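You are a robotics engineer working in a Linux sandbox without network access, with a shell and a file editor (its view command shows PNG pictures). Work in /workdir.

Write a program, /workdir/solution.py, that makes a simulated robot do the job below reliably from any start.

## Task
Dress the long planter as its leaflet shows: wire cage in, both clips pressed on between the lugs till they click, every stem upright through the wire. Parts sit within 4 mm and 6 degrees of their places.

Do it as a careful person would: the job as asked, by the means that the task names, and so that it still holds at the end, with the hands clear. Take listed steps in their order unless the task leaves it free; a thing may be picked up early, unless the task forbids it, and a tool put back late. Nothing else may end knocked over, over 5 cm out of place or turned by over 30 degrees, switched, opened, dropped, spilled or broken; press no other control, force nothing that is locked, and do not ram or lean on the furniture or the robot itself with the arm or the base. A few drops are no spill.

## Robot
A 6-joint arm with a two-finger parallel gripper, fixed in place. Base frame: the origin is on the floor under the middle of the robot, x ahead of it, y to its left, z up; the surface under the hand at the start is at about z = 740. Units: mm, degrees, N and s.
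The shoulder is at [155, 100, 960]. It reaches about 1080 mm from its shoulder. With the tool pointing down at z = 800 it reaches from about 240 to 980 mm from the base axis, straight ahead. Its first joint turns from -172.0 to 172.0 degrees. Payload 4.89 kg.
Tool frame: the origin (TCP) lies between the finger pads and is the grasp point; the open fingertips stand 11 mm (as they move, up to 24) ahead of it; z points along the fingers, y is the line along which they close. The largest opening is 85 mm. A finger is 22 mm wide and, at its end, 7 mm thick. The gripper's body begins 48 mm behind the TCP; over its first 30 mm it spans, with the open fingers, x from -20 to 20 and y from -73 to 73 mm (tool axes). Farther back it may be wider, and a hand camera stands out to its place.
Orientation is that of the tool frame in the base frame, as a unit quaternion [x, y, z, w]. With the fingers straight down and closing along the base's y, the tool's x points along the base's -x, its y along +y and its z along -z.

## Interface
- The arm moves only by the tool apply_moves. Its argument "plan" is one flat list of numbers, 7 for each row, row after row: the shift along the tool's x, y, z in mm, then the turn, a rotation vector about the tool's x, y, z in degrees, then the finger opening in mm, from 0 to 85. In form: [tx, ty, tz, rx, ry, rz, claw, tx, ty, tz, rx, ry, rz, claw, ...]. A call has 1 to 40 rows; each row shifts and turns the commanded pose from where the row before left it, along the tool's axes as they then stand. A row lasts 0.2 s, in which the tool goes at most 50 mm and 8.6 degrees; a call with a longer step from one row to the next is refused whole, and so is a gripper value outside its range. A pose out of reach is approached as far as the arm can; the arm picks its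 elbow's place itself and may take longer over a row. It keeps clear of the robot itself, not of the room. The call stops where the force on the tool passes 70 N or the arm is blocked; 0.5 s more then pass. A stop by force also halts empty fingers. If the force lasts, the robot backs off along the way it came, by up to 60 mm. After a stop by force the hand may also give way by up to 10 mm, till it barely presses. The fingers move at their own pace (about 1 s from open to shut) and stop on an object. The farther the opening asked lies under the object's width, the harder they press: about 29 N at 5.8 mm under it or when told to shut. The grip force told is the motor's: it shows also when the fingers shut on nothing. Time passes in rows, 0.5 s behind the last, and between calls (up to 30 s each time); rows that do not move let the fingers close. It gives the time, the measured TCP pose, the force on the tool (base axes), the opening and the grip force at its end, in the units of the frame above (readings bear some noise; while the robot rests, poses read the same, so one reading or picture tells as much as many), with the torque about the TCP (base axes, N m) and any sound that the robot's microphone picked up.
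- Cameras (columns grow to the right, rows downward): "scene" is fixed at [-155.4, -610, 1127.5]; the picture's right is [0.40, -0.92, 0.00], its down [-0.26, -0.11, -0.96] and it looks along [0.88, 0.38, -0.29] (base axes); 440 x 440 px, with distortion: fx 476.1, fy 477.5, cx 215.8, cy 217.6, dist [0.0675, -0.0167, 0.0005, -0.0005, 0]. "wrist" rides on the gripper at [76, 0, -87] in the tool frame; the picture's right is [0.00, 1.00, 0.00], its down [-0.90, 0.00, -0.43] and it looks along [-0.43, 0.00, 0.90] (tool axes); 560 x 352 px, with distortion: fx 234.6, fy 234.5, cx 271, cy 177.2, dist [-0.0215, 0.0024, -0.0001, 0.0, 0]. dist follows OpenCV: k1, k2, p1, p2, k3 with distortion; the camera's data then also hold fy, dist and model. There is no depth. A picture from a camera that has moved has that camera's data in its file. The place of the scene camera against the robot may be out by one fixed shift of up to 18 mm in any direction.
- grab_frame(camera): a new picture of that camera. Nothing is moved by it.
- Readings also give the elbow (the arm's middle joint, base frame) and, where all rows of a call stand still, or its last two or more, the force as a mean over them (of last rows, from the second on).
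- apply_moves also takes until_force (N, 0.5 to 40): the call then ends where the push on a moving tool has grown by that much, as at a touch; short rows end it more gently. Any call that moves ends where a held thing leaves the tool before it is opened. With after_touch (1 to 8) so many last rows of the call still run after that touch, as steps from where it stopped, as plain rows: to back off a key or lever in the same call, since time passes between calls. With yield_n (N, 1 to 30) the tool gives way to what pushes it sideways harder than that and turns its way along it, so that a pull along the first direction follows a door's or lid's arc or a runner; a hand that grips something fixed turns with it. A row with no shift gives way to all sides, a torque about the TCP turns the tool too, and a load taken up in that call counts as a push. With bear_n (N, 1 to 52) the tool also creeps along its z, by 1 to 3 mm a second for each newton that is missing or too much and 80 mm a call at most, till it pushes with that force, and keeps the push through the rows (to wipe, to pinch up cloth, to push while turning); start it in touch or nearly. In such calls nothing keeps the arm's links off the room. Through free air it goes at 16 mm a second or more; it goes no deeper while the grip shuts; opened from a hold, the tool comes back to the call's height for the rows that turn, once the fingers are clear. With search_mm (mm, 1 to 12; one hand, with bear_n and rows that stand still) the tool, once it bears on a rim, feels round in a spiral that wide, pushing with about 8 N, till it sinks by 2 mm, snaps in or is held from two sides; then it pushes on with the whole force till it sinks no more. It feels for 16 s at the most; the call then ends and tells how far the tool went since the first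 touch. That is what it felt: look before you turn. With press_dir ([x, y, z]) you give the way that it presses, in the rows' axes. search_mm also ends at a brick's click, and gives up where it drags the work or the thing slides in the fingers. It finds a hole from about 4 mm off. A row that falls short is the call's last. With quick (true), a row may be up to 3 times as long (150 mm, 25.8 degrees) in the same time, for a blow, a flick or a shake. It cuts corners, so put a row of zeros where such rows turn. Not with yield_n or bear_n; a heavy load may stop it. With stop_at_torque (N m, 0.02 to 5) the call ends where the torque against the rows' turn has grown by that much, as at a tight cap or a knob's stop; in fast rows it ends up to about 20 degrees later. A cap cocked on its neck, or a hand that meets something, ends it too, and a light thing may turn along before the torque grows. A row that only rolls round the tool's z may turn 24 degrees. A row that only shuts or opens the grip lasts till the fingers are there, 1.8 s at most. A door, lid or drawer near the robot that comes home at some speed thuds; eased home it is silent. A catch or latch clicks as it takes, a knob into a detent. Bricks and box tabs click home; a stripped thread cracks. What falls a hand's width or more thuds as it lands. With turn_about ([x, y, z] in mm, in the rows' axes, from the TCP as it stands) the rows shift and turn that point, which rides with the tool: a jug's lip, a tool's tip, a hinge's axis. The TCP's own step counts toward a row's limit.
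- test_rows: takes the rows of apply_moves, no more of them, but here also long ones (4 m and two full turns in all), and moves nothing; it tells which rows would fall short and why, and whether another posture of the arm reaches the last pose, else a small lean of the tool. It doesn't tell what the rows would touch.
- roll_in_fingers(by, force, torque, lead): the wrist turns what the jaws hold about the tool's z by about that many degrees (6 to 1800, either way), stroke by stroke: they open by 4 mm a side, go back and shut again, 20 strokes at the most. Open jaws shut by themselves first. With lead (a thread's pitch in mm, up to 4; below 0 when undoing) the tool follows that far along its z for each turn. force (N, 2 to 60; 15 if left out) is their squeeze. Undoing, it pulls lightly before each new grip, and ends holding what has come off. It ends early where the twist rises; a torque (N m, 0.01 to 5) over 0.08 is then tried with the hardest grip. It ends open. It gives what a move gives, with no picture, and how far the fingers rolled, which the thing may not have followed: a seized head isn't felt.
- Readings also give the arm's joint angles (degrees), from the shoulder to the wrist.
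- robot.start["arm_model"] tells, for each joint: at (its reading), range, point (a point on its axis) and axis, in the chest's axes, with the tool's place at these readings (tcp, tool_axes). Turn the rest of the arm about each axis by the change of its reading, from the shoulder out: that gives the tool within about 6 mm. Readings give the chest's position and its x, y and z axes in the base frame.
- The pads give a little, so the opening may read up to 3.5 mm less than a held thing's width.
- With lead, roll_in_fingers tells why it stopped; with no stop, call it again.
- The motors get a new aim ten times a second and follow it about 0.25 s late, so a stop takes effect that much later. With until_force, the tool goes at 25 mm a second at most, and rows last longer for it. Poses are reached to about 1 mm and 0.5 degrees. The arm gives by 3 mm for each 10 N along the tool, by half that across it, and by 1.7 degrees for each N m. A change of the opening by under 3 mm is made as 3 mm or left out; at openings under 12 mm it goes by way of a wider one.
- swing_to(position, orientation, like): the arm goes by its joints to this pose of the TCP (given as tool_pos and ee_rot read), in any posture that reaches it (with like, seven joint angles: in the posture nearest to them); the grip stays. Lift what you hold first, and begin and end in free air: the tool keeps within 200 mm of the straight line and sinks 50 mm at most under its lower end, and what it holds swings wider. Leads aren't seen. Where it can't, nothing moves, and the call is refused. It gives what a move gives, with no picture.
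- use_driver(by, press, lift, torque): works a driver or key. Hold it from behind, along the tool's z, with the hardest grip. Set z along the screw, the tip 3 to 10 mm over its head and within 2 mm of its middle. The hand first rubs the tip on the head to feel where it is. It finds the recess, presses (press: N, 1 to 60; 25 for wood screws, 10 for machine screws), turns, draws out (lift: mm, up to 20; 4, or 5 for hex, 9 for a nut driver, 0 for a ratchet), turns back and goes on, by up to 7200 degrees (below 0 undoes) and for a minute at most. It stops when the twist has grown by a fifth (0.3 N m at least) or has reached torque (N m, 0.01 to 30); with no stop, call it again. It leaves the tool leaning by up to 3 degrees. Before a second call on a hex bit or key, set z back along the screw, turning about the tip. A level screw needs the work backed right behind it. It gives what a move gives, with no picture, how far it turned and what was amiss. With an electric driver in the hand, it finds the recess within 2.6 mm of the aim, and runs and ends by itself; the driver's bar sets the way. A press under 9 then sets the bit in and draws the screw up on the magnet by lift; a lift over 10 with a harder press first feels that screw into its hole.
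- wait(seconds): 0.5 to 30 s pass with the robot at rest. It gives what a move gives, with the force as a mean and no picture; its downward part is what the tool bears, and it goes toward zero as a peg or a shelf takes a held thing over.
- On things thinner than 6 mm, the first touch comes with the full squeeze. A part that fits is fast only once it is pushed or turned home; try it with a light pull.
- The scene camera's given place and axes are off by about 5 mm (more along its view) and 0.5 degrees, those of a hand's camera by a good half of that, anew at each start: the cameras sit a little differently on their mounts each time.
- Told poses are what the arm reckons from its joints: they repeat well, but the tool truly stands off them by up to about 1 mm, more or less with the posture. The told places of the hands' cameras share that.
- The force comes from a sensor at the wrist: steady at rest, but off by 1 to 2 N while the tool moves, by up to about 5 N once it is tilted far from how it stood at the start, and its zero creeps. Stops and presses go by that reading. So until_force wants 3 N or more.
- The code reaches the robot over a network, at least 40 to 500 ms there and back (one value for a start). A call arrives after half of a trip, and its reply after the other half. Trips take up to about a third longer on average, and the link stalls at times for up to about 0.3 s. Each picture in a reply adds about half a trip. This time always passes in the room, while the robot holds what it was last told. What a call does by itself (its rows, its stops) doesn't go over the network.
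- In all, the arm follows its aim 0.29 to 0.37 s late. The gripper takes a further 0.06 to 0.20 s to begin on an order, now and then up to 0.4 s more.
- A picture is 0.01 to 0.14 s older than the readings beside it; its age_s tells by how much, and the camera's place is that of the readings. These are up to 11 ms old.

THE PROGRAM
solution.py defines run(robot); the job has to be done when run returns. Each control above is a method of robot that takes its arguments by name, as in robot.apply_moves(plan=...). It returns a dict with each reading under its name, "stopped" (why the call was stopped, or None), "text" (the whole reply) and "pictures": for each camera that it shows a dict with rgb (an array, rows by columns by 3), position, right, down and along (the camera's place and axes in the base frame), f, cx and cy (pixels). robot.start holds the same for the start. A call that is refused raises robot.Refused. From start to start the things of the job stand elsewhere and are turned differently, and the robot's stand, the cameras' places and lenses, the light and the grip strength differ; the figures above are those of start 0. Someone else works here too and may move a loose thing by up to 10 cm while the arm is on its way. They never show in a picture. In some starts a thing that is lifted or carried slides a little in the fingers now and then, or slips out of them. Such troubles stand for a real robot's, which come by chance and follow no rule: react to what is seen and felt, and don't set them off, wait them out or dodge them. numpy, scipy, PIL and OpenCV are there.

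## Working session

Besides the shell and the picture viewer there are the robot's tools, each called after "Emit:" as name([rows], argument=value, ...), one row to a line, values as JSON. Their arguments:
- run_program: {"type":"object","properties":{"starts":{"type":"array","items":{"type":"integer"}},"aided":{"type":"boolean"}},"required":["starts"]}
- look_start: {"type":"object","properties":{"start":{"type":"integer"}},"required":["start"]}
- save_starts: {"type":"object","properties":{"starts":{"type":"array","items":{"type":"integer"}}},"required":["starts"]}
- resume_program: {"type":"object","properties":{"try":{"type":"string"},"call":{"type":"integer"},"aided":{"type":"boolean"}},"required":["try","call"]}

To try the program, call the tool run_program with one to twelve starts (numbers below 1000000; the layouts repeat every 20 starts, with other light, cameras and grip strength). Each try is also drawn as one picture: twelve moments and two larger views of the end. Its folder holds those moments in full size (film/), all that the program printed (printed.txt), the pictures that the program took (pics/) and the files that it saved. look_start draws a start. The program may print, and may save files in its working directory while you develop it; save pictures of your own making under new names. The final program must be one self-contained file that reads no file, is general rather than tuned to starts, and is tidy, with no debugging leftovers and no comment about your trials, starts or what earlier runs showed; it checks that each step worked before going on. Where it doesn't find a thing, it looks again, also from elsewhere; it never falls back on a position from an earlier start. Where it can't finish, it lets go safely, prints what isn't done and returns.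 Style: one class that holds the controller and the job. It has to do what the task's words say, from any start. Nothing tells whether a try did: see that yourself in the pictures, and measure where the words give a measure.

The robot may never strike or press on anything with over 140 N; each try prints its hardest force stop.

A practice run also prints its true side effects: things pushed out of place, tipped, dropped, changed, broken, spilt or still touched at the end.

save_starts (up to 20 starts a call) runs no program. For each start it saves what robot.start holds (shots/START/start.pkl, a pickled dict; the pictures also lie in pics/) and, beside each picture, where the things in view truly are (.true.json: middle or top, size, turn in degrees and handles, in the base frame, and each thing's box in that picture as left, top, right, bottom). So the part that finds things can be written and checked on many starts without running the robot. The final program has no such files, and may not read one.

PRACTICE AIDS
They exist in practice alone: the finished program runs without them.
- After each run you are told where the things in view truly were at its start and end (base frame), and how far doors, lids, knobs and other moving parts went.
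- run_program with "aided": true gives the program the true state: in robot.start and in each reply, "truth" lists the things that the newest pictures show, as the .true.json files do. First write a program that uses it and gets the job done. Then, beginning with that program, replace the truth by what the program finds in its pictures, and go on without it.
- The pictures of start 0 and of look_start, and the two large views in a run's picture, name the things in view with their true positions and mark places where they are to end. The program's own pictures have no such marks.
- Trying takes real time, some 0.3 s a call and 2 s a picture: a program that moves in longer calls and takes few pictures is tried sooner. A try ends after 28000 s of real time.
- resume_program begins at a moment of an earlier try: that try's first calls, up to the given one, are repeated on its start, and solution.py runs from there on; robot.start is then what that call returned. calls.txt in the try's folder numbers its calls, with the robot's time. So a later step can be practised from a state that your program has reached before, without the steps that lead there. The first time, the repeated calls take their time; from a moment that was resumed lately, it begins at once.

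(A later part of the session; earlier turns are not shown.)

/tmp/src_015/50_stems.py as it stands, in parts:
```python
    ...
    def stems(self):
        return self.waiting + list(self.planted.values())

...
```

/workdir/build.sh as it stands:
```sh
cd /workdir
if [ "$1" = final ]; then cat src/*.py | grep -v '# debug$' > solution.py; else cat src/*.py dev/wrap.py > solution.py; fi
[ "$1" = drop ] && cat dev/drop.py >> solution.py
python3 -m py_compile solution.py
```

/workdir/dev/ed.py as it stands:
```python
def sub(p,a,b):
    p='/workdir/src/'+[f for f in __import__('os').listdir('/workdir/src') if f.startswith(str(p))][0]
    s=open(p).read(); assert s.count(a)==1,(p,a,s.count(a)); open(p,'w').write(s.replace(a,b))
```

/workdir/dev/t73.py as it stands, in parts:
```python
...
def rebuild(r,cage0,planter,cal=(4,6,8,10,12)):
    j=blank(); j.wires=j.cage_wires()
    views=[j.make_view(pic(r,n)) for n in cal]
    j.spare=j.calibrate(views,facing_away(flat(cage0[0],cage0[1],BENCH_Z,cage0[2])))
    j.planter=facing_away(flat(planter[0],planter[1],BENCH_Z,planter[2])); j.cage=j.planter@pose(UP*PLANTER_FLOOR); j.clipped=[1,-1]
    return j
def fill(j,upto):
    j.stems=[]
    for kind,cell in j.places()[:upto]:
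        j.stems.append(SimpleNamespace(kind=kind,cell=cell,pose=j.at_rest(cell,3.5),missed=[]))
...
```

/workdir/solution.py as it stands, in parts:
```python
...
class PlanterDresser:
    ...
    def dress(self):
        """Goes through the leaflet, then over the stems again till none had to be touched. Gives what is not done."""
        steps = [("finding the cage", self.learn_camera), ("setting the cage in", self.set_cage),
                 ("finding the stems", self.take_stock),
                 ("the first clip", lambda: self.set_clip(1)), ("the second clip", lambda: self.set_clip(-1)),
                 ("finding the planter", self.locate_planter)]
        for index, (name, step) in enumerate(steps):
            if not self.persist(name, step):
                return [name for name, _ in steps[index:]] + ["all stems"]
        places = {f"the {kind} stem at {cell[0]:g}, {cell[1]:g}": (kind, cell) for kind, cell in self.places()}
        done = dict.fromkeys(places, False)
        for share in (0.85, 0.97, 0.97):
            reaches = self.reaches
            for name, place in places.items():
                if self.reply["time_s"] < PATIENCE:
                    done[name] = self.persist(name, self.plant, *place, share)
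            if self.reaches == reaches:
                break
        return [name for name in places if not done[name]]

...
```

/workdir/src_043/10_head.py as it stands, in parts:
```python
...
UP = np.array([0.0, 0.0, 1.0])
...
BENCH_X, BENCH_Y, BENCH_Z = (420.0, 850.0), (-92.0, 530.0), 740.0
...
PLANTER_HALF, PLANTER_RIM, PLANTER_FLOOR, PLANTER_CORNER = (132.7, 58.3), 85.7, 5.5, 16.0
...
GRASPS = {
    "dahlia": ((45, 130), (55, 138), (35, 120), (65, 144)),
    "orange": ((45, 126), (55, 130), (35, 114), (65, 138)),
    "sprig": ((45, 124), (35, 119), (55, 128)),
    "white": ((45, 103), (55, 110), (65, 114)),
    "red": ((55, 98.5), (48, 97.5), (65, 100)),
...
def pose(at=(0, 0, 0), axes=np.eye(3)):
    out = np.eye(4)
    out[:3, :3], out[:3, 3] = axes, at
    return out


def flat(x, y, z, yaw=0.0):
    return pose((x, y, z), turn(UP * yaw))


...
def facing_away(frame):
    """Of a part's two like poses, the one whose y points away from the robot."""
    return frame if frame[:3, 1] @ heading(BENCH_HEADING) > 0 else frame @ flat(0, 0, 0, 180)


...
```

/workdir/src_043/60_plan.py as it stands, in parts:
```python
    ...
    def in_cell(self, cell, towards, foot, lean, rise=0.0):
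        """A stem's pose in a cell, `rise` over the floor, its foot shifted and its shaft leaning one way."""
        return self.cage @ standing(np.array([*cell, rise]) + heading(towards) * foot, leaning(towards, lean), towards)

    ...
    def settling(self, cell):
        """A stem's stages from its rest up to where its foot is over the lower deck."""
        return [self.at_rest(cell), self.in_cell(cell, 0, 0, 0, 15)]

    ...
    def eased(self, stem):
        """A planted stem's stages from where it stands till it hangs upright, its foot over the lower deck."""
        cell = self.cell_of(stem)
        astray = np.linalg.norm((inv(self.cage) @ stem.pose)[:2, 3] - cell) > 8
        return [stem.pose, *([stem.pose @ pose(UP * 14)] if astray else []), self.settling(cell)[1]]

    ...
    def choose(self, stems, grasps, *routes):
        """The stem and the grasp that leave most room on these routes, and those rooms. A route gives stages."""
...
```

```bash
cd /workdir && cat > dev/t84.py <<'E'
exec(open('/workdir/dev/t73.py').read())
r='043_start106'
j=rebuild(r,(511,-190,-133),(652,-315,-128.5)); fill(j,13)
j.planter=facing_away(flat(651,-316,BENCH_Z,-128.3))
j.cage=j.planter@pose(UP*PLANTER_FLOOR)
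for k in range(13):
  out=[]
  for towards in (0,90,180,270):
    fill(j,13); s=j.stems[k]
    s.pose=j.in_cell(s.cell,towards,-2.8,6.3)
    up,down=j.eased(s),j.settling(s.cell)
    _,g,rooms=j.choose([s],GRASPS[s.kind],lambda _:up,lambda _:down)
    out.append('%s %5.1f %5.1f'%(g,*rooms))
  print(s.kind[0],np.array(s.cell),' | '.join(out))
E
time python3 dev/t84.py; cat src/20_arm.py
```

```text
d [0. 0.] (45, 130)  -2.0  -4.7 | (45, 130)  -7.0  -4.7 | (45, 130)  -2.4  -4.7 | (55, 138) -11.0  -7.1
o [45.  0.] (45, 126)  -2.9  -3.6 | (45, 126)  -6.1  -3.6 | (45, 126)  -3.1  -3.6 | (45, 126)  -8.2  -3.6
o [-45.   0.] (45, 126)  -3.2  -2.1 | (45, 126)  -5.7  -2.1 | (45, 126)  -2.7  -2.1 | (45, 126)  -8.2  -2.1
s [90.  0.] (45, 124)   7.5   9.3 | (45, 124)   9.0   9.3 | (45, 124)   8.6   9.3 | (45, 124)   8.9   9.3
s [-90.   0.] (45, 124)   8.5   9.3 | (45, 124)   9.0   9.3 | (45, 124)   7.9   9.3 | (45, 124)   8.9   9.3
w [22.5 39. ] (45, 103) -13.3 -14.8 | (45, 103) -15.1 -14.8 | (45, 103)  -8.6 -14.8 | (45, 103) -12.5 -14.8
w [ 22.5 -39. ] (45, 103)  -2.1  -0.4 | (45, 103)  -7.9  -0.4 | (45, 103)  -2.2  -0.4 | (45, 103)  -0.4  -0.4
w [-22.5  39. ] (45, 103)  -8.5 -14.3 | (45, 103) -15.1 -14.3 | (45, 103) -13.1 -14.3 | (45, 103) -12.6 -14.3
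w [-22.5 -39. ] (45, 103)  -2.2  -1.0 | (45, 103)  -8.0  -1.0 | (45, 103)  -2.1  -1.0 | (45, 103)  -1.2  -1.0
r [67.5 39. ] (55, 98.5)   4.6   4.5 | (65, 100)   3.5   5.2 | (65, 100)   5.6   5.2 | (55, 98.5)   9.0   4.5
r [-67.5  39. ] (65, 100)   5.6   5.2 | (65, 100)   3.5   5.2 | (65, 100)   5.2   5.2 | (65, 100)   7.1   5.2
r [ 67.5 -39. ] (55, 98.5)   5.3   5.3 | (55, 98.5)   1.2   5.3 | (55, 98.5)   1.9   5.3 | (55, 98.5)   4.2   5.3
r [-67.5 -39. ] (55, 98.5)   1.9   5.8 | (55, 98.5)   1.3   5.8 | (55, 98.5)   4.9   5.8 | (55, 98.5)   4.6   5.8
    def __init__(self, robot):
        self.robot = robot
        self.clicks = self.reaches = self.searches = 0
        self.absorb(robot.start)
        self.aim, self.opening = self.tool, 85.0
        self.held = self.astray = self.dropped = None
        self.mount_error = np.eye(4)
        self.wires = self.cage_wires()
        self.planter = self.cage = self.spare = None
        self.clipped, self.stems, self.stands = [], [], []

    # ------------------------------------------------------------------ the arm

    def absorb(self, reply):
        self.reply = reply
        self.tool = pose(reply["tool_pos"], Rotation.from_quat(reply["ee_rot"]).as_matrix())
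        self.gap = reply["finger_gap"]
        self.clicks += "snap" in reply["text"]

    def attempt(self, goals, pace, **options):
        """Leads the tool through the poses, `pace` mm a row. Tells why it was stopped, or None."""
        path = [self.aim]
        for goal in goals:
            start = path[-1]
            shift, swing = (goal - start)[:3, 3], rotation_vector(start[:3, :3].T @ goal[:3, :3])
            count = int(max(np.linalg.norm(shift) / pace, np.linalg.norm(swing) / min(8, pace / 2.5))) + 1
            path += [pose(start[:3, 3] + shift * part, start[:3, :3] @ turn(swing * part))
                     for part in np.arange(1, count + 1) / count]
        steps = [inv(a) @ b for a, b in zip(path, path[1:])]
        rows = [[*step[:3, 3], *rotation_vector(step[:3, :3]), self.opening] for step in steps]
        for first in range(0, len(rows), 40):
            self.absorb(self.robot.apply_moves(plan=np.ravel(rows[first:first + 40]).tolist(), **options))
            if self.reply["stopped"]:
                self.aim = self.tool
                return self.reply["stopped"]
            if distance(self.tool, path[min(first + 40, len(rows))]) > max(8, options.get("until_force", 0)):
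                self.aim = self.tool
                raise RuntimeError("the arm fell short of a pose")
        # Rows count from the arm's own aim, which is not told. The pose reached scatters round it.
        miss = inv(path[-1]) @ self.tool
        miss = np.r_[miss[:3, 3], rotation_vector(miss[:3, :3])]
        self.aim = path[-1] @ nudge(0.35 * miss) if np.linalg.norm(miss) < 3 else self.tool
        return None

    def move(self, *goals, pace=45.0):
        stopped = self.attempt(goals, pace)
        if stopped:
            raise RuntimeError(f"the arm was stopped: {stopped}")

    def feel(self, goals, pace, force):
        """Moves till the push has grown by `force`. Tells whether something was met."""
        stopped = self.attempt(goals, pace, until_force=force)
        if stopped and "held" in stopped:
            raise RuntimeError(f"the arm was stopped: {stopped}")
        return bool(stopped)

    def grip(self, opening):
        self.opening = float(opening)
        self.absorb(self.robot.apply_moves(plan=[0.0] * 6 + [self.opening]))
        if opening > 0:
            self.held = None

    @staticmethod
    def roll_of(tool):
        """How far the hand is turned about the vertical from facing the bench."""
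        return wrap(bearing(np.cross(tool[:3, 1], UP)) - BENCH_HEADING)

    def pulled_in(self, tool, pivot, axis):
        """The pose, turned about a line by no more than it takes to bring it within reach, or None."""
        for angle in sorted(np.arange(-40, 41, 2), key=abs):
            turned = pose(pivot, turn(unit(axis) * angle)) @ pose(-pivot) @ tool
            if self.in_reach(turned):
                return turned
        return None

    def bulk(self):
        """Points on the hand and on what it holds, in the tool frame."""
        load = [carry(self.held.hold, self.held.points)] if self.held else []
        return np.vstack([self.hand_points(round(self.gap)), *load])

    def lifted(self, tool, lift):
        """The pose, lifted and then leaning about its lowest point by what it takes to be within reach."""
        tool = shifted(tool, UP * lift)
        points, wrist = carry(tool, self.bulk()), self.wrist(tool)[0][0]
        lowest = points[points[:, 2].argmin()]
        nearer = self.pulled_in(tool, lowest, np.cross(wrist - lowest, SHOULDER - wrist))
        return tool if nearer is None else nearer

    def raised(self, tool):
        """The pose, lifted as far as needed for the hand and its load to pass over all that stands."""
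        return self.lifted(tool, max(0.0, SAFE_Z - carry(tool, self.bulk())[:, 2].min()))

    def between(self, start, end, shift, angle):
        """Poses on the line between two, at most this far apart. The wrist turns the way that its range allows."""
        rolls = self.roll_of(start), self.roll_of(end)
        first, last = turn(-UP * rolls[0]) @ start[:3, :3], turn(-UP * rolls[1]) @ end[:3, :3]
        swing = rotation_vector(first.T @ last)
        count = int(max(np.ptp(rolls) / angle, np.linalg.norm(swing) / angle, distance(start, end) / shift)) + 1
        return [pose(start[:3, 3] + part * (end - start)[:3, 3],
                     turn(UP * np.interp(part, (0, 1), rolls)) @ first @ turn(swing * part))
                for part in np.arange(count + 1) / count]

    def travel(self, goal):
        """Goes up, across and down to a pose."""
        self.move(*map(self.raised, self.between(self.raised(self.tool), self.raised(goal), 130, 21)), goal)

    def ferry(self, *goals):
        """Carries the held thing by way of the poses, no higher than it has to be, so that it cannot fall far."""
        points, blocks = self.bulk(), self.obstacles()

        def lift_for(tool):
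            rooms = []
            for lift in range(0, 250, 12):
                rooms.append(self.clearance(self.lifted(tool, lift), points, blocks))
                if rooms[-1] > CARRY_ROOM:
                    return lift
            return 12 * np.argmax(np.array(rooms) > max(rooms) - 1)

        legs = [self.between(start, end, 24, 7.5) for start, end in zip((self.tool, *goals), goals)]
        path = [tool for leg in legs for tool in leg[:-1]] + [goals[-1]]
        lifts = ndimage.maximum_filter1d([lift_for(tool) for tool in path], 3)
        self.move(*map(self.lifted, path, lifts), goals[-1], pace=25)

    # ------------------------------------------------------------------ room for the hand

    @staticmethod
    def fingertip(gap):
        return np.interp(gap, (0, 36, 48, 85), (24, 21.5, 20.5, 11))

    @functools.cache
    def hand_points(self, gap):
        """Points on the fingers, the gripper, the camera and the wrist, in the tool frame."""
        tip, pad = self.fingertip(gap), gap / 2
        out, back = np.interp(gap, (0, 37, 85), (62, 67, 69)), np.interp(gap, (0, 37, 85), (-64, -73, -87))
        finger = [(tip, -11, 11, pad, pad + 7), (tip - 12, -11, 11, pad, pad + 10), (tip - 36, -11, 11, pad, pad + 12),
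                  (tip - 45, -14, 14, pad, pad + 30), (back + 4, -14, 14, 30, out), (back - 6, -14, 14, 30, out)]
        link = [(tip - 40, -20, 20, pad, pad + 14), (-78, -20, 20, 0, 22)]
        body = [(-78, -32, 32, 0, 40), (-100, -37, 37, 0, 38), (-200, -40, 40, 0, 40), (-300, -45, 45, 0, 45)]
        camera = [(-84, 37, 96, 0, 14), (-116, 37, 96, 0, 14)]
        plug = [(-80, -54, -31, 0, 20), (-125, -54, -31, 0, 20)]
        points = []
        for sections, spacing in ((finger, 6), (link, 12), (body, 24), (camera, 16), (plug, 15)):
            sections = np.array(sections, float)
            for z in np.linspace(sections[0, 0], sections[-1, 0], round(np.ptp(sections[:, 0]) / spacing) + 1):
                x0, x1, y0, y1 = (np.interp(-z, -sections[:, 0], column) for column in sections.T[1:])
                points += [(x, side * y, z)
                           for x in np.linspace(x0, x1, 4) for y in np.linspace(y0, y1, 3) for side in (1, -1)]
        return np.array(points)

    @staticmethod
    def wrist(tool):
        """The middles of the two wrist joints before the last, how far the arm stretches and the last joint's angle."""
        out = carry(tool, -WRIST_BEHIND * UP) - SHOULDER
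        aside = heading(bearing(out) + np.degrees(np.arccos(min(WRIST_ASIDE / np.hypot(*out[:2]), 1))))
        link = unit(np.cross(aside, tool[:3, 2]))
        second = out + WRIST_LINK * link
        first = second - WRIST_ASIDE * aside
        return np.array([first, second]) + SHOULDER, np.linalg.norm(first), bearing(link @ tool[:3, :3])

    def in_reach(self, tool):
        """Whether the arm can get there, with its last joint turned the short way from facing the bench."""
        (first, second), stretch, joint = self.wrist(tool)
        turns_there = abs(joint) < ROLL_RANGE and abs(joint - self.roll_of(tool)) < 90
        meets_body = outside(np.hypot(*first[:2]) - BODY_RADIUS, first[2] - BODY_TOP) < BODY_ROOM
        inward = unit(first - second) @ tool[:3, 2]
        meets_arm = (inward > 0.83 and abs(joint) < 100) or (inward < -0.72 and stretch < ARM_FOLDED)
        return ARM_STRETCH[0] < stretch < ARM_STRETCH[1] and turns_there and not (meets_body or meets_arm)

    def obstacles(self, without=None):
        """Upright blocks round all that stands on the bench, as rows of: top's middle, yaw, half sizes, rounding."""
        blocks = list(self.stands)
        for stem in self.stems:
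            if stem is not without:
                firm = 0.7 if stem.kind == "sprig" else 1.0
                blocks += [(*carry(stem.pose, UP * height), 0, 0, 0, firm * radius)
                           for height, radius in HEADS[stem.kind] if height >= widest(stem.kind)[0]]
        parts = [(0, 0, PLANTER_FLOOR + CAGE_DECKS[1] + 1, *CAGE_HALF)]
        for side in (1, -1):
            parts += [(0, side * PLANTER_HALF[1], PLANTER_RIM, PLANTER_HALF[0], 2),
                      (side * PLANTER_HALF[0], 0, PLANTER_RIM, 2, PLANTER_HALF[1]),
                      (side * HANDLE_X, 0, PLANTER_FLOOR + HANDLE_TOP + 1, 1.5, 13)]
        for side in self.clipped:
            parts += [(side * CLIP_X, 0, CLIP_SEAT + CLIP_BAR, *CLIP_HALF[::-1]),
                      (side * CLIP_X, 0, CLIP_SEAT + CLIP_BLOCK, 7, 14)]
        yaw = np.radians(bearing(self.planter[:3, 0]))
        # Brushing the planter harms less than brushing a stem, so its parts are taken a little smaller.
        return np.array(blocks + [(*carry(self.planter, part[:3]) - 3 * UP, yaw, *part[3:], 0) for part in parts])

    def clearance(self, tool, points, blocks):
        """The least distance from the wrist and from points in the tool frame to the blocks and the furniture."""
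        points = np.vstack([carry(tool, points)] + [joint + 60 * AROUND for joint in self.wrist(tool)[0]])
        x, y, z = carry(inv(BENCH), points).T
        slope = np.radians(EASEL_SLOPE)
        easel = np.max([EASEL_LIP[0] - x, EASEL_Y[0] - y, y - EASEL_Y[1],
                        (z - EASEL_LIP[1]) * np.cos(slope) - (x - EASEL_LIP[0]) * np.sin(slope)], 0)
        side_table = np.max([SIDE_TABLE_CORNER[0] - x, y - SIDE_TABLE_CORNER[1], z - SIDE_TABLE_CORNER[2]], 0)
        least = min(easel.min() - 2, side_table.min() - 8, z.min() - BENCH_Z)
        for *top, yaw, long, short, rounding in blocks:
            reach = long + short + rounding + 20
            near = points[(z < top[2] + 20) & (np.abs(points[:, 0] - top[0]) < reach)] - top
            if len(near):
                along = np.abs(near[:, 0] * np.cos(yaw) + near[:, 1] * np.sin(yaw)) - long
                across = np.abs(near[:, 1] * np.cos(yaw) - near[:, 0] * np.sin(yaw)) - short
                least = min(least, outside(outside(along, across) - rounding, near[:, 2]).min())
        return least

real	1m34.508s
user	1m34.497s
sys	0m0.256s
```

```bash
cd /workdir && python3 - <<'E'
exec(open('/workdir/dev/ed.py').read())
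sub(90, """        for share in (0.85, 0.97, 0.97):
""", """        # The first round is strict, as later neighbours may leave the hand no room to set a stem anew.
        for share in (0.75, 0.97, 0.97):
""")
E
sh build.sh final && diff final_043.py solution.py; awk 'length>120' solution.py | wc -l; python3 -m py_compile solution.py && cp solution.py final_044.py && rm -rf src_044 && cp -r src src_044
```

```text
1675c1675,1676
<         for share in (0.85, 0.97, 0.97):
---
>         # The first round is strict, as later neighbours may leave the hand no room to set a stem anew.
>         for share in (0.75, 0.97, 0.97):
0
```

Emit:
run_program(starts=[106,113,114,115,116,117,118,119,120,121,122], aided=false)

```text
start 106: the program ran to its end; ended at 1636 s after 479 calls; force stops 0; side effects: none; picture: runs/044_start106/film.png
truly, at the start (base frame, mm): long planter middle [651.0, -316.0, 783.0], turned -128.0 degrees; wire cage middle [511.0, -190.0, 790.0], turned -133.0 degrees; tall pink dahlia middle [739.0, -48.0, 845.0], turned -135.0 degrees; tall orange ranunculus middle [785.0, -94.0, 833.0], turned -135.0 degrees; tall orange ranunculus middle [452.0, -493.0, 833.0], turned -145.0 degrees; tall green sprig middle [833.0, -142.0, 845.0], turned -135.0 degrees; tall green sprig middle [490.0, -549.0, 845.0], turned -145.0 degrees; short white ranunculus middle [805.0, -197.0, 819.0], turned -135.0 degrees; short white ranunculus middle [551.0, -530.0, 819.0], turned -145.0 degrees; short white ranunculus middle [764.0, -156.0, 819.0], turned -135.0 degrees; short white ranunculus middle [518.0, -482.0, 819.0], turned -145.0 degrees; short red rose middle [722.0, -115.0, 813.0], turned -135.0 degrees; short red rose middle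 [485.0, -434.0, 813.0], turned -145.0 degrees; short red rose middle [681.0, -74.0, 813.0], turned -135.0 degrees; short red rose middle [452.0, -386.0, 813.0], turned -145.0 degrees; rim clip middle [655.0, -29.0, 756.0], turned -42.0 degrees
truly, at the end (base frame, mm): long planter middle [651.0, -316.0, 783.0], turned -128.0 degrees; wire cage middle [651.0, -316.0, 796.0], turned -128.0 degrees; tall pink dahlia middle [646.0, -312.0, 845.0], turned -132.0 degrees; tall orange ranunculus middle [619.0, -348.0, 833.0], turned -11.0 degrees; tall orange ranunculus middle [674.0, -276.0, 833.0], turned 160.0 degrees; tall green sprig middle [593.0, -383.0, 846.0], turned -87.0 degrees; tall green sprig middle [701.0, -243.0, 845.0], turned 179.0 degrees; short white ranunculus middle [672.0, -359.0, 819.0], turned -13.0 degrees; short white ranunculus middle [699.0, -325.0, 819.0], turned -159.0 degrees; short white ranunculus middle [605.0, -306.0, 819.0], turned -2.0 degrees; short white ranunculus middle [631.0, -271.0, 819.0], turned -42.0 degrees; short red rose middle [644.0, -396.0, 813.0], turned 65.0 degrees; short red rose middle [658.0, -237.0, 813.0], turned -168.0 degrees; short red rose middle [726.0, -290.0, 813.0], turned 130.0 degrees; short red rose middle [575.0, -342.0, 813.0], turned -130.0 degrees; rim clip middle [716.0, -234.0, 831.0], turned 52.0 degrees
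The planter is dressed.

start 113: the program ran to its end; ended at 4946 s after 1599 calls; force stops 0; side effects: none; picture: runs/044_start113/film.png
truly, at the start (base frame, mm): long planter middle [612.0, -322.0, 783.0], turned -134.0 degrees; wire cage middle [505.0, -199.0, 790.0], turned -138.0 degrees; tall pink dahlia middle [752.0, -101.0, 845.0], turned -140.0 degrees; tall orange ranunculus middle [793.0, -150.0, 833.0], turned -140.0 degrees; tall orange ranunculus middle [411.0, -470.0, 833.0], turned -136.0 degrees; tall green sprig middle [836.0, -202.0, 845.0], turned -140.0 degrees; tall green sprig middle [458.0, -518.0, 845.0], turned -136.0 degrees; short white ranunculus middle [803.0, -255.0, 819.0], turned -140.0 degrees; short white ranunculus middle [515.0, -489.0, 819.0], turned -136.0 degrees; short white ranunculus middle [766.0, -210.0, 819.0], turned -140.0 degrees; short white ranunculus middle [475.0, -448.0, 819.0], turned -136.0 degrees; short red rose middle [729.0, -165.0, 813.0], turned -140.0 degrees; short red rose middle [434.0, -406.0, 813.0], turned -136.0 degrees; short red rose middle [691.0, -121.0, 813.0], turned -140.0 degrees; short red rose middle [393.0, -364.0, 813.0], turned -136.0 degrees; rim clip middle [659.0, -44.0, 756.0], turned -40.0 degrees
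truly, at the end (base frame, mm): long planter middle [612.0, -322.0, 783.0], turned -134.0 degrees; wire cage middle [614.0, -322.0, 796.0], turned -134.0 degrees; tall pink dahlia middle [613.0, -331.0, 844.0], turned -128.0 degrees; tall orange ranunculus middle [580.0, -351.0, 833.0], turned 15.0 degrees; tall orange ranunculus middle [642.0, -285.0, 833.0], turned 75.0 degrees; tall green sprig middle [550.0, -384.0, 846.0], turned -103.0 degrees; tall green sprig middle [555.0, -305.0, 807.0], turned -5.0 degrees; short white ranunculus middle [631.0, -364.0, 819.0], turned -104.0 degrees; short white ranunculus middle [662.0, -332.0, 819.0], turned -139.0 degrees; short white ranunculus middle [575.0, -310.0, 818.0], turned -44.0 degrees; short white ranunculus middle [598.0, -276.0, 819.0], turned -28.0 degrees; short red rose middle [685.0, -301.0, 813.0], turned 122.0 degrees; short red rose middle [629.0, -243.0, 813.0], turned -140.0 degrees; short red rose middle [599.0, -401.0, 813.0], turned -41.0 degrees; short red rose middle [510.0, -200.0, 750.0], turned 135.0 degrees; rim clip middle [539.0, -398.0, 832.0], turned -133.0 degrees
the sprig stem at -90, 0: the arm was stopped: stopped in row 9: the held thing left the tool; the commanded pose is now the measured one
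the sprig stem at -90, 0: the fingers missed the stem
the sprig stem at -90, 0: the fingers missed the stem
the sprig stem at -90, 0: the fingers missed the stem
the sprig stem at -90, 0: the fingers missed the stem
the sprig stem at -90, 0: the fingers missed the stem
the red stem at 67.5, -39: the stem does not go through the wire
the red stem at 67.5, -39: the stem does not go through the wire
the red stem at 67.5, -39: the stem does not go through the wire
the red stem at 67.5, -39: the stem does not go through the wire
the red stem at 67.5, -39: the stem does not go through the wire
the red stem at 67.5, -39: the stem does not go through the wire
Not done: the dahlia stem at 0, 0; the sprig stem at -90, 0; the red stem at 67.5, -39.

start 114: the program ran to its end; ended at 1427 s after 429 calls; force stops 0; side effects: none; picture: runs/044_start114/film.png
truly, at the start (base frame, mm): long planter middle [648.0, -320.0, 783.0], turned -142.0 degrees; wire cage middle [512.0, -204.0, 790.0], turned -134.0 degrees; tall pink dahlia middle [747.0, -71.0, 845.0], turned -138.0 degrees; tall orange ranunculus middle [790.0, -119.0, 833.0], turned -138.0 degrees; tall orange ranunculus middle [456.0, -497.0, 833.0], turned -140.0 degrees; tall green sprig middle [836.0, -170.0, 845.0], turned -138.0 degrees; tall green sprig middle [500.0, -548.0, 845.0], turned -140.0 degrees; short white ranunculus middle [804.0, -223.0, 819.0], turned -138.0 degrees; short white ranunculus middle [558.0, -523.0, 819.0], turned -140.0 degrees; short white ranunculus middle [765.0, -180.0, 819.0], turned -138.0 degrees; short white ranunculus middle [521.0, -479.0, 819.0], turned -140.0 degrees; short red rose middle [727.0, -137.0, 813.0], turned -138.0 degrees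; short red rose middle [483.0, -435.0, 813.0], turned -140.0 degrees; short red rose middle [688.0, -94.0, 813.0], turned -138.0 degrees; short red rose middle [445.0, -390.0, 813.0], turned -140.0 degrees; rim clip middle [630.0, -30.0, 756.0], turned -33.0 degrees
truly, at the end (base frame, mm): long planter middle [648.0, -320.0, 783.0], turned -142.0 degrees; wire cage middle [647.0, -319.0, 796.0], turned -142.0 degrees; tall pink dahlia middle [643.0, -314.0, 845.0], turned -138.0 degrees; tall orange ranunculus middle [679.0, -287.0, 833.0], turned 107.0 degrees; tall orange ranunculus middle [609.0, -343.0, 833.0], turned -11.0 degrees; tall green sprig middle [713.0, -261.0, 845.0], turned 166.0 degrees; tall green sprig middle [574.0, -371.0, 846.0], turned -129.0 degrees; short white ranunculus middle [603.0, -298.0, 819.0], turned -52.0 degrees; short white ranunculus middle [692.0, -338.0, 819.0], turned 79.0 degrees; short white ranunculus middle [657.0, -366.0, 819.0], turned 71.0 degrees; short white ranunculus middle [639.0, -270.0, 819.0], turned -58.0 degrees; short red rose middle [727.0, -311.0, 813.0], turned -140.0 degrees; short red rose middle [567.0, -327.0, 813.0], turned -147.0 degrees; short red rose middle [621.0, -395.0, 813.0], turned -21.0 degrees; short red rose middle [673.0, -243.0, 813.0], turned -178.0 degrees; rim clip middle [565.0, -385.0, 831.0], turned -142.0 degrees
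The planter is dressed.

start 115: the program ran to its end; ended at 4268 s after 1516 calls; force stops 0; side effects: none; picture: runs/044_start115/film.png
truly, at the start (base frame, mm): long planter middle [624.0, -302.0, 783.0], turned -130.0 degrees; wire cage middle [518.0, -195.0, 790.0], turned -138.0 degrees; tall pink dahlia middle [734.0, -69.0, 845.0], turned -129.0 degrees; tall orange ranunculus middle [784.0, -109.0, 833.0], turned -129.0 degrees; tall orange ranunculus middle [429.0, -490.0, 833.0], turned -130.0 degrees; tall green sprig middle [837.0, -152.0, 845.0], turned -129.0 degrees; tall green sprig middle [481.0, -533.0, 845.0], turned -130.0 degrees; short white ranunculus middle [814.0, -210.0, 819.0], turned -129.0 degrees; short white ranunculus middle [535.0, -499.0, 819.0], turned -130.0 degrees; short white ranunculus middle [769.0, -174.0, 819.0], turned -129.0 degrees; short white ranunculus middle [490.0, -462.0, 819.0], turned -130.0 degrees; short red rose middle [724.0, -137.0, 813.0], turned -129.0 degrees; short red rose middle [446.0, -424.0, 813.0], turned -130.0 degrees; short red rose middle [679.0, -100.0, 813.0], turned -129.0 degrees; short red rose middle [401.0, -387.0, 813.0], turned -130.0 degrees; rim clip middle [655.0, -17.0, 756.0], turned -52.0 degrees
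truly, at the end (base frame, mm): long planter middle [624.0, -302.0, 783.0], turned -130.0 degrees; wire cage middle [625.0, -302.0, 796.0], turned -129.0 degrees; tall pink dahlia middle [625.0, -310.0, 845.0], turned -127.0 degrees; tall orange ranunculus middle [593.0, -334.0, 833.0], turned 7.0 degrees; tall orange ranunculus middle [649.0, -263.0, 833.0], turned 123.0 degrees; tall green sprig middle [832.0, -162.0, 846.0], turned -95.0 degrees; tall green sprig middle [478.0, -532.0, 846.0], turned -127.0 degrees; short white ranunculus middle [668.0, -313.0, 819.0], turned 84.0 degrees; short white ranunculus middle [645.0, -347.0, 819.0], turned -168.0 degrees; short white ranunculus middle [582.0, -290.0, 819.0], turned 149.0 degrees; short white ranunculus middle [606.0, -257.0, 819.0], turned -121.0 degrees; short red rose middle [699.0, -270.0, 813.0], turned 180.0 degrees; short red rose middle [635.0, -223.0, 813.0], turned -140.0 degrees; short red rose middle [617.0, -378.0, 813.0], turned -12.0 degrees; short red rose middle [549.0, -327.0, 813.0], turned -97.0 degrees; rim clip middle [557.0, -383.0, 831.0], turned -130.0 degrees
the white stem at 22.5, 39: something is in the way of the stem
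the white stem at 22.5, 39: the fingers missed the stem
the white stem at 22.5, -39: the arm was stopped: stopped in row 18: the held thing left the tool; the commanded pose is now the measured one
the white stem at 22.5, -39: the fallen stem has to be laid down first
the white stem at -22.5, 39: something is in the way of the stem
the white stem at -22.5, 39: the arm fell short of a pose
the white stem at -22.5, 39: the arm fell short of a pose
the white stem at -22.5, 39: something is in the way of the stem
the white stem at -22.5, 39: something is in the way of the stem
the white stem at -22.5, 39: something is in the way of the stem
the white stem at -22.5, -39: the fingers missed the stem
the white stem at -22.5, -39: the fingers missed the stem
the white stem at -22.5, -39: something is in the way of the stem
the white stem at -22.5, -39: the fingers missed the stem
the white stem at -22.5, -39: the fingers missed the stem
the white stem at -22.5, -39: something is in the way of the stem
the red stem at 67.5, 39: something is in the way of the stem
the red stem at -67.5, 39: something is in the way of the stem
Not done: the sprig stem at 90, 0; the sprig stem at -90, 0.

start 116: the program ran to its end; ended at 1473 s after 473 calls; force stops 0; side effects: none; picture: runs/044_start116/film.png
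truly, at the start (base frame, mm): long planter middle [634.0, -310.0, 783.0], turned -130.0 degrees; wire cage middle [504.0, -195.0, 790.0], turned -131.0 degrees; tall pink dahlia middle [780.0, -78.0, 845.0], turned -136.0 degrees; tall orange ranunculus middle [824.0, -124.0, 833.0], turned -136.0 degrees; tall orange ranunculus middle [468.0, -529.0, 833.0], turned -134.0 degrees; tall green sprig middle [871.0, -173.0, 845.0], turned -136.0 degrees; tall green sprig middle [517.0, -576.0, 845.0], turned -134.0 degrees; short white ranunculus middle [842.0, -228.0, 819.0], turned -136.0 degrees; short white ranunculus middle [573.0, -545.0, 819.0], turned -134.0 degrees; short white ranunculus middle [802.0, -186.0, 819.0], turned -136.0 degrees; short white ranunculus middle [531.0, -505.0, 819.0], turned -134.0 degrees; short red rose middle [761.0, -144.0, 813.0], turned -136.0 degrees; short red rose middle [489.0, -465.0, 813.0], turned -134.0 degrees; short red rose middle [721.0, -102.0, 813.0], turned -136.0 degrees; short red rose middle [447.0, -425.0, 813.0], turned -134.0 degrees; rim clip middle [638.0, -1.0, 756.0], turned -44.0 degrees
truly, at the end (base frame, mm): long planter middle [634.0, -310.0, 783.0], turned -130.0 degrees; wire cage middle [633.0, -310.0, 796.0], turned -130.0 degrees; tall pink dahlia middle [627.0, -305.0, 845.0], turned -131.0 degrees; tall orange ranunculus middle [600.0, -341.0, 833.0], turned -1.0 degrees; tall orange ranunculus middle [657.0, -271.0, 833.0], turned -144.0 degrees; tall green sprig middle [572.0, -374.0, 845.0], turned -84.0 degrees; tall green sprig middle [688.0, -238.0, 846.0], turned -122.0 degrees; short white ranunculus middle [647.0, -357.0, 819.0], turned -111.0 degrees; short white ranunculus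 middle [680.0, -321.0, 819.0], turned -167.0 degrees; short white ranunculus middle [586.0, -298.0, 819.0], turned 2.0 degrees; short white ranunculus middle [614.0, -264.0, 819.0], turned -71.0 degrees; short red rose middle [706.0, -287.0, 813.0], turned 127.0 degrees; short red rose middle [642.0, -231.0, 813.0], turned -136.0 degrees; short red rose middle [623.0, -387.0, 813.0], turned -38.0 degrees; short red rose middle [556.0, -333.0, 813.0], turned -104.0 degrees; rim clip middle [566.0, -391.0, 831.0], turned -130.0 degrees
the orange stem at -45, 0: the arm was stopped: stopped in row 7: the held thing left the tool; the commanded pose is now the measured one
The planter is dressed.

start 117: the program ran to its end; ended at 3154 s after 1093 calls; force stops 0; side effects: none; picture: runs/044_start117/film.png
truly, at the start (base frame, mm): long planter middle [656.0, -317.0, 783.0], turned -134.0 degrees; wire cage middle [497.0, -195.0, 790.0], turned -135.0 degrees; tall pink dahlia middle [724.0, -42.0, 845.0], turned -138.0 degrees; tall orange ranunculus middle [767.0, -89.0, 833.0], turned -138.0 degrees; tall orange ranunculus middle [423.0, -481.0, 833.0], turned -129.0 degrees; tall green sprig middle [813.0, -140.0, 845.0], turned -138.0 degrees; tall green sprig middle [476.0, -524.0, 845.0], turned -129.0 degrees; short white ranunculus middle [782.0, -193.0, 819.0], turned -138.0 degrees; short white ranunculus middle [529.0, -489.0, 819.0], turned -129.0 degrees; short white ranunculus middle [743.0, -151.0, 819.0], turned -138.0 degrees; short white ranunculus middle [484.0, -452.0, 819.0], turned -129.0 degrees; short red rose middle [704.0, -107.0, 813.0], turned -138.0 degrees; short red rose middle [439.0, -415.0, 813.0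], turned -129.0 degrees; short red rose middle [665.0, -64.0, 813.0], turned -138.0 degrees; short red rose middle [394.0, -379.0, 813.0], turned -129.0 degrees; rim clip middle [629.0, -7.0, 756.0], turned -44.0 degrees
truly, at the end (base frame, mm): long planter middle [656.0, -317.0, 783.0], turned -134.0 degrees; wire cage middle [657.0, -318.0, 796.0], turned -134.0 degrees; tall pink dahlia middle [651.0, -307.0, 839.0], turned 125.0 degrees; tall orange ranunculus middle [621.0, -346.0, 833.0], turned 4.0 degrees; tall orange ranunculus middle [695.0, -283.0, 833.0], turned 25.0 degrees; tall green sprig middle [591.0, -375.0, 845.0], turned 15.0 degrees; tall green sprig middle [716.0, -251.0, 846.0], turned -139.0 degrees; short white ranunculus middle [701.0, -324.0, 818.0], turned -165.0 degrees; short white ranunculus middle [670.0, -356.0, 818.0], turned 105.0 degrees; short white ranunculus middle [500.0, -201.0, 750.0], turned 153.0 degrees; short white ranunculus middle [610.0, -304.0, 818.0], turned -21.0 degrees; short red rose middle [735.0, -299.0, 813.0], turned 128.0 degrees; short red rose middle [672.0, -239.0, 813.0], turned -141.0 degrees; short red rose middle [641.0, -397.0, 813.0], turned -44.0 degrees; short red rose middle [578.0, -336.0, 813.0], turned -79.0 degrees; rim clip middle [583.0, -393.0, 832.0], turned -135.0 degrees
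the white stem at -22.5, -39: the stem does not go through the wire
the white stem at -22.5, -39: the stem is not in the fingers
the white stem at -22.5, -39: the stem does not go through the wire
the white stem at -22.5, -39: the stem does not go through the wire
the white stem at -22.5, -39: the stem is not in the fingers
the white stem at -22.5, -39: the arm was stopped: stopped in row 7: the held thing left the tool; the commanded pose is now the measured one
the white stem at -22.5, -39: there is no room for the hand
the white stem at -22.5, -39: there is no room for the hand
the white stem at -22.5, -39: the arm was stopped: stopped in row 7: the held thing left the tool; the commanded pose is now the measured one
the white stem at -22.5, -39: there is no room for the hand
the white stem at -22.5, -39: there is no room for the hand
Not done: the dahlia stem at 0, 0; the orange stem at 45, 0; the orange stem at -45, 0; the white stem at 22.5, 39; the white stem at 22.5, -39; the white stem at -22.5, 39; the white stem at -22.5, -39.

start 118: the program ran to its end; ended at 2347 s after 812 calls; force stops 0; side effects: none; picture: runs/044_start118/film.png
truly, at the start (base frame, mm): long planter middle [628.0, -301.0, 783.0], turned -140.0 degrees; wire cage middle [517.0, -204.0, 790.0], turned -136.0 degrees; tall pink dahlia middle [733.0, -53.0, 845.0], turned -135.0 degrees; tall orange ranunculus middle [778.0, -98.0, 833.0], turned -135.0 degrees; tall orange ranunculus middle [471.0, -511.0, 833.0], turned -121.0 degrees; tall green sprig middle [826.0, -147.0, 845.0], turned -135.0 degrees; tall green sprig middle [529.0, -547.0, 845.0], turned -122.0 degrees; short white ranunculus middle [797.0, -202.0, 819.0], turned -136.0 degrees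; short white ranunculus middle [577.0, -504.0, 819.0], turned -121.0 degrees; short white ranunculus middle [757.0, -161.0, 819.0], turned -135.0 degrees; short white ranunculus middle [527.0, -474.0, 819.0], turned -121.0 degrees; short red rose middle [716.0, -119.0, 813.0], turned -135.0 degrees; short red rose middle [477.0, -443.0, 813.0], turned -121.0 degrees; short red rose middle [675.0, -78.0, 813.0], turned -135.0 degrees; short red rose middle [428.0, -413.0, 813.0], turned -121.0 degrees; rim clip middle [638.0, -36.0, 756.0], turned -46.0 degrees
truly, at the end (base frame, mm): long planter middle [628.0, -301.0, 783.0], turned -140.0 degrees; wire cage middle [628.0, -300.0, 796.0], turned -139.0 degrees; tall pink dahlia middle [623.0, -296.0, 845.0], turned -138.0 degrees; tall orange ranunculus middle [658.0, -266.0, 833.0], turned 104.0 degrees; tall orange ranunculus middle [600.0, -331.0, 833.0], turned -48.0 degrees; tall green sprig middle [691.0, -240.0, 845.0], turned 175.0 degrees; tall green sprig middle [558.0, -355.0, 846.0], turned -114.0 degrees; short white ranunculus middle [639.0, -348.0, 819.0], turned -137.0 degrees; short white ranunculus middle [674.0, -319.0, 819.0], turned 83.0 degrees; short white ranunculus middle [583.0, -282.0, 819.0], turned -11.0 degrees; short white ranunculus middle [619.0, -252.0, 819.0], turned -32.0 degrees; short red rose middle [605.0, -377.0, 813.0], turned -16.0 degrees; short red rose middle [465.0, -381.0, 751.0], turned 5.0 degrees; short red rose middle [708.0, -289.0, 813.0], turned 128.0 degrees; short red rose middle [649.0, -227.0, 813.0], turned -144.0 degrees; rim clip middle [548.0, -369.0, 831.0], turned -140.0 degrees
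the red stem at 67.5, -39: the arm fell short of a pose
the red stem at 67.5, -39: the planter is not to be found
the red stem at 67.5, -39: the planter is not to be found
the red stem at 67.5, -39: the planter is not to be found
the red stem at 67.5, -39: the planter is not to be found
the red stem at 67.5, -39: the planter is not to be found
the red stem at 67.5, -39: the planter is not to be found
the red stem at 67.5, -39: the planter is not to be found
the red stem at 67.5, -39: the planter is not to be found
the red stem at 67.5, -39: the planter is not to be found
the red stem at 67.5, -39: the planter is not to be found
the red stem at 67.5, -39: the planter is not to be found
Not done: the orange stem at 45, 0; the red stem at 67.5, -39.

start 119: the program ran to its end; ended at 1664 s after 501 calls; force stops 0; side effects: none; picture: runs/044_start119/film.png
truly, at the start (base frame, mm): long planter middle [618.0, -306.0, 783.0], turned -131.0 degrees; wire cage middle [500.0, -194.0, 790.0], turned -135.0 degrees; tall pink dahlia middle [760.0, -104.0, 845.0], turned -136.0 degrees; tall orange ranunculus middle [804.0, -150.0, 833.0], turned -136.0 degrees; tall orange ranunculus middle [401.0, -467.0, 833.0], turned -132.0 degrees; tall green sprig middle [852.0, -200.0, 845.0], turned -136.0 degrees; tall green sprig middle [452.0, -512.0, 845.0], turned -132.0 degrees; short white ranunculus middle [822.0, -254.0, 819.0], turned -136.0 degrees; short white ranunculus middle [506.0, -479.0, 819.0], turned -131.0 degrees; short white ranunculus middle [782.0, -212.0, 819.0], turned -136.0 degrees; short white ranunculus middle [463.0, -441.0, 819.0], turned -131.0 degrees; short red rose middle [742.0, -170.0, 813.0], turned -136.0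 degrees; short red rose middle [419.0, -402.0, 813.0], turned -131.0 degrees; short red rose middle [701.0, -128.0, 813.0], turned -136.0 degrees; short red rose middle [375.0, -363.0, 813.0], turned -132.0 degrees; rim clip middle [685.0, -56.0, 756.0], turned -61.0 degrees
truly, at the end (base frame, mm): long planter middle [618.0, -306.0, 783.0], turned -131.0 degrees; wire cage middle [617.0, -306.0, 796.0], turned -131.0 degrees; tall pink dahlia middle [612.0, -301.0, 845.0], turned -134.0 degrees; tall orange ranunculus middle [584.0, -336.0, 833.0], turned -4.0 degrees; tall orange ranunculus middle [642.0, -267.0, 833.0], turned 177.0 degrees; tall green sprig middle [555.0, -370.0, 846.0], turned -102.0 degrees; tall green sprig middle [674.0, -234.0, 846.0], turned -90.0 degrees; short white ranunculus middle [665.0, -317.0, 819.0], turned 162.0 degrees; short white ranunculus middle [632.0, -344.0, 818.0], turned -141.0 degrees; short white ranunculus middle [569.0, -294.0, 819.0], turned -1.0 degrees; short white ranunculus middle [599.0, -260.0, 819.0], turned 0.0 degrees; short red rose middle [692.0, -284.0, 813.0], turned 115.0 degrees; short red rose middle [629.0, -226.0, 813.0], turned -165.0 degrees; short red rose middle [604.0, -386.0, 813.0], turned -21.0 degrees; short red rose middle [540.0, -328.0, 813.0], turned -96.0 degrees; rim clip middle [549.0, -385.0, 831.0], turned -131.0 degrees
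the red stem at 67.5, -39: the arm fell short of a pose
Not done: the white stem at 22.5, 39.

start 120: the program ran to its end; ended at 1314 s after 432 calls; force stops 0; side effects: none; picture: runs/044_start120/film.png
truly, at the start (base frame, mm): long planter middle [653.0, -328.0, 783.0], turned -149.0 degrees; wire cage middle [509.0, -208.0, 790.0], turned -135.0 degrees; tall pink dahlia middle [722.0, -39.0, 845.0], turned -136.0 degrees; tall orange ranunculus middle [767.0, -86.0, 833.0], turned -136.0 degrees; tall orange ranunculus middle [429.0, -480.0, 833.0], turned -137.0 degrees; tall green sprig middle [814.0, -135.0, 845.0], turned -136.0 degrees; tall green sprig middle [476.0, -530.0, 845.0], turned -137.0 degrees; short white ranunculus middle [785.0, -189.0, 819.0], turned -136.0 degrees; short white ranunculus middle [533.0, -502.0, 819.0], turned -137.0 degrees; short white ranunculus middle [744.0, -148.0, 819.0], turned -136.0 degrees; short white ranunculus middle [493.0, -459.0, 819.0], turned -137.0 degrees; short red rose middle [704.0, -105.0, 813.0], turned -136.0 degrees; short red rose middle [453.0, -417.0, 813.0], turned -137.0 degrees; short red rose middle [663.0, -64.0, 813.0], turned -136.0 degrees; short red rose middle [414.0, -375.0, 813.0], turned -137.0 degrees; rim clip middle [626.0, -17.0, 756.0], turned -42.0 degrees
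truly, at the end (base frame, mm): long planter middle [654.0, -328.0, 783.0], turned -149.0 degrees; wire cage middle [654.0, -328.0, 796.0], turned -150.0 degrees; tall pink dahlia middle [651.0, -322.0, 845.0], turned -138.0 degrees; tall orange ranunculus middle [697.0, -300.0, 833.0], turned 120.0 degrees; tall orange ranunculus middle [612.0, -346.0, 833.0], turned -71.0 degrees; tall green sprig middle [726.0, -279.0, 845.0], turned 148.0 degrees; tall green sprig middle [575.0, -369.0, 845.0], turned -121.0 degrees; short white ranunculus middle [696.0, -354.0, 819.0], turned 73.0 degrees; short white ranunculus middle [657.0, -377.0, 819.0], turned 73.0 degrees; short white ranunculus middle [651.0, -279.0, 819.0], turned -92.0 degrees; short white ranunculus middle [613.0, -301.0, 818.0], turned 22.0 degrees; short red rose middle [618.0, -400.0, 813.0], turned -58.0 degrees; short red rose middle [573.0, -325.0, 813.0], turned -142.0 degrees; short red rose middle [734.0, -331.0, 813.0], turned 119.0 degrees; short red rose middle [689.0, -257.0, 813.0], turned -158.0 degrees; rim clip middle [563.0, -381.0, 831.0], turned -150.0 degrees
The planter is dressed.

start 121: the program ran to its end; ended at 1566 s after 467 calls; force stops 0; side effects: none; picture: runs/044_start121/film.png
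truly, at the start (base frame, mm): long planter middle [635.0, -335.0, 783.0], turned -127.0 degrees; wire cage middle [516.0, -211.0, 790.0], turned -126.0 degrees; tall pink dahlia middle [726.0, -76.0, 845.0], turned -138.0 degrees; tall orange ranunculus middle [769.0, -124.0, 833.0], turned -138.0 degrees; tall orange ranunculus middle [439.0, -499.0, 833.0], turned -140.0 degrees; tall green sprig middle [815.0, -174.0, 845.0], turned -138.0 degrees; tall green sprig middle [482.0, -551.0, 845.0], turned -140.0 degrees; short white ranunculus middle [783.0, -228.0, 819.0], turned -138.0 degrees; short white ranunculus middle [541.0, -526.0, 819.0], turned -140.0 degrees; short white ranunculus middle [745.0, -185.0, 819.0], turned -138.0 degrees; short white ranunculus middle [504.0, -482.0, 819.0], turned -140.0 degrees; short red rose middle [706.0, -141.0, 813.0], turned -138.0 degrees; short red rose middle [467.0, -437.0, 813.0], turned -140.0 degrees; short red rose middle [667.0, -98.0, 813.0], turned -138.0 degrees; short red rose middle [429.0, -393.0, 813.0], turned -140.0 degrees; rim clip middle [646.0, -34.0, 756.0], turned -32.0 degrees
truly, at the end (base frame, mm): long planter middle [636.0, -335.0, 783.0], turned -127.0 degrees; wire cage middle [636.0, -334.0, 796.0], turned -127.0 degrees; tall pink dahlia middle [631.0, -331.0, 845.0], turned -131.0 degrees; tall orange ranunculus middle [605.0, -367.0, 833.0], turned 0.0 degrees; tall orange ranunculus middle [659.0, -294.0, 833.0], turned 114.0 degrees; tall green sprig middle [579.0, -403.0, 846.0], turned -96.0 degrees; tall green sprig middle [687.0, -260.0, 846.0], turned -137.0 degrees; short white ranunculus middle [657.0, -379.0, 819.0], turned -159.0 degrees; short white ranunculus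 middle [684.0, -343.0, 819.0], turned -153.0 degrees; short white ranunculus middle [589.0, -326.0, 819.0], turned 2.0 degrees; short white ranunculus middle [615.0, -290.0, 819.0], turned -34.0 degrees; short red rose middle [712.0, -306.0, 813.0], turned 127.0 degrees; short red rose middle [642.0, -254.0, 813.0], turned -151.0 degrees; short red rose middle [630.0, -415.0, 813.0], turned -47.0 degrees; short red rose middle [561.0, -363.0, 813.0], turned -123.0 degrees; rim clip middle [572.0, -419.0, 831.0], turned -128.0 degrees
The planter is dressed.

start 122: the program ran to its end; ended at 1192 s after 399 calls; force stops 0; side effects: none; picture: runs/044_start122/film.png
truly, at the start (base frame, mm): long planter middle [652.0, -310.0, 783.0], turned -135.0 degrees; wire cage middle [522.0, -217.0, 790.0], turned -145.0 degrees; tall pink dahlia middle [781.0, -99.0, 845.0], turned -136.0 degrees; tall orange ranunculus middle [826.0, -144.0, 833.0], turned -136.0 degrees; tall orange ranunculus middle [503.0, -539.0, 833.0], turned -122.0 degrees; tall green sprig middle [874.0, -193.0, 845.0], turned -136.0 degrees; tall green sprig middle [560.0, -576.0, 845.0], turned -122.0 degrees; short white ranunculus middle [845.0, -248.0, 819.0], turned -136.0 degrees; short white ranunculus middle [608.0, -534.0, 819.0], turned -122.0 degrees; short white ranunculus middle [804.0, -207.0, 819.0], turned -135.0 degrees; short white ranunculus middle [559.0, -503.0, 819.0], turned -122.0 degrees; short red rose middle [763.0, -165.0, 813.0], turned -136.0 degrees; short red rose middle [510.0, -472.0, 813.0], turned -122.0 degrees; short red rose middle [723.0, -124.0, 813.0], turned -135.0 degrees; short red rose middle [461.0, -441.0, 813.0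], turned -122.0 degrees; rim clip middle [638.0, -18.0, 756.0], turned -43.0 degrees
truly, at the end (base frame, mm): long planter middle [652.0, -310.0, 783.0], turned -135.0 degrees; wire cage middle [652.0, -310.0, 796.0], turned -135.0 degrees; tall pink dahlia middle [649.0, -305.0, 845.0], turned -133.0 degrees; tall orange ranunculus middle [616.0, -338.0, 833.0], turned -40.0 degrees; tall orange ranunculus middle [679.0, -273.0, 833.0], turned 168.0 degrees; tall green sprig middle [587.0, -370.0, 846.0], turned -99.0 degrees; tall green sprig middle [709.0, -243.0, 845.0], turned 156.0 degrees; short white ranunculus middle [605.0, -295.0, 819.0], turned -91.0 degrees; short white ranunculus middle [698.0, -325.0, 819.0], turned -166.0 degrees; short white ranunculus middle [667.0, -356.0, 819.0], turned -171.0 degrees; short white ranunculus middle [638.0, -263.0, 819.0], turned -42.0 degrees; short red rose middle [731.0, -292.0, 813.0], turned 133.0 degrees; short red rose middle [669.0, -231.0, 813.0], turned -140.0 degrees; short red rose middle [635.0, -388.0, 813.0], turned -39.0 degrees; short red rose middle [573.0, -327.0, 813.0], turned -103.0 degrees; rim clip middle [578.0, -384.0, 831.0], turned -135.0 degrees
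The planter is dressed.
```

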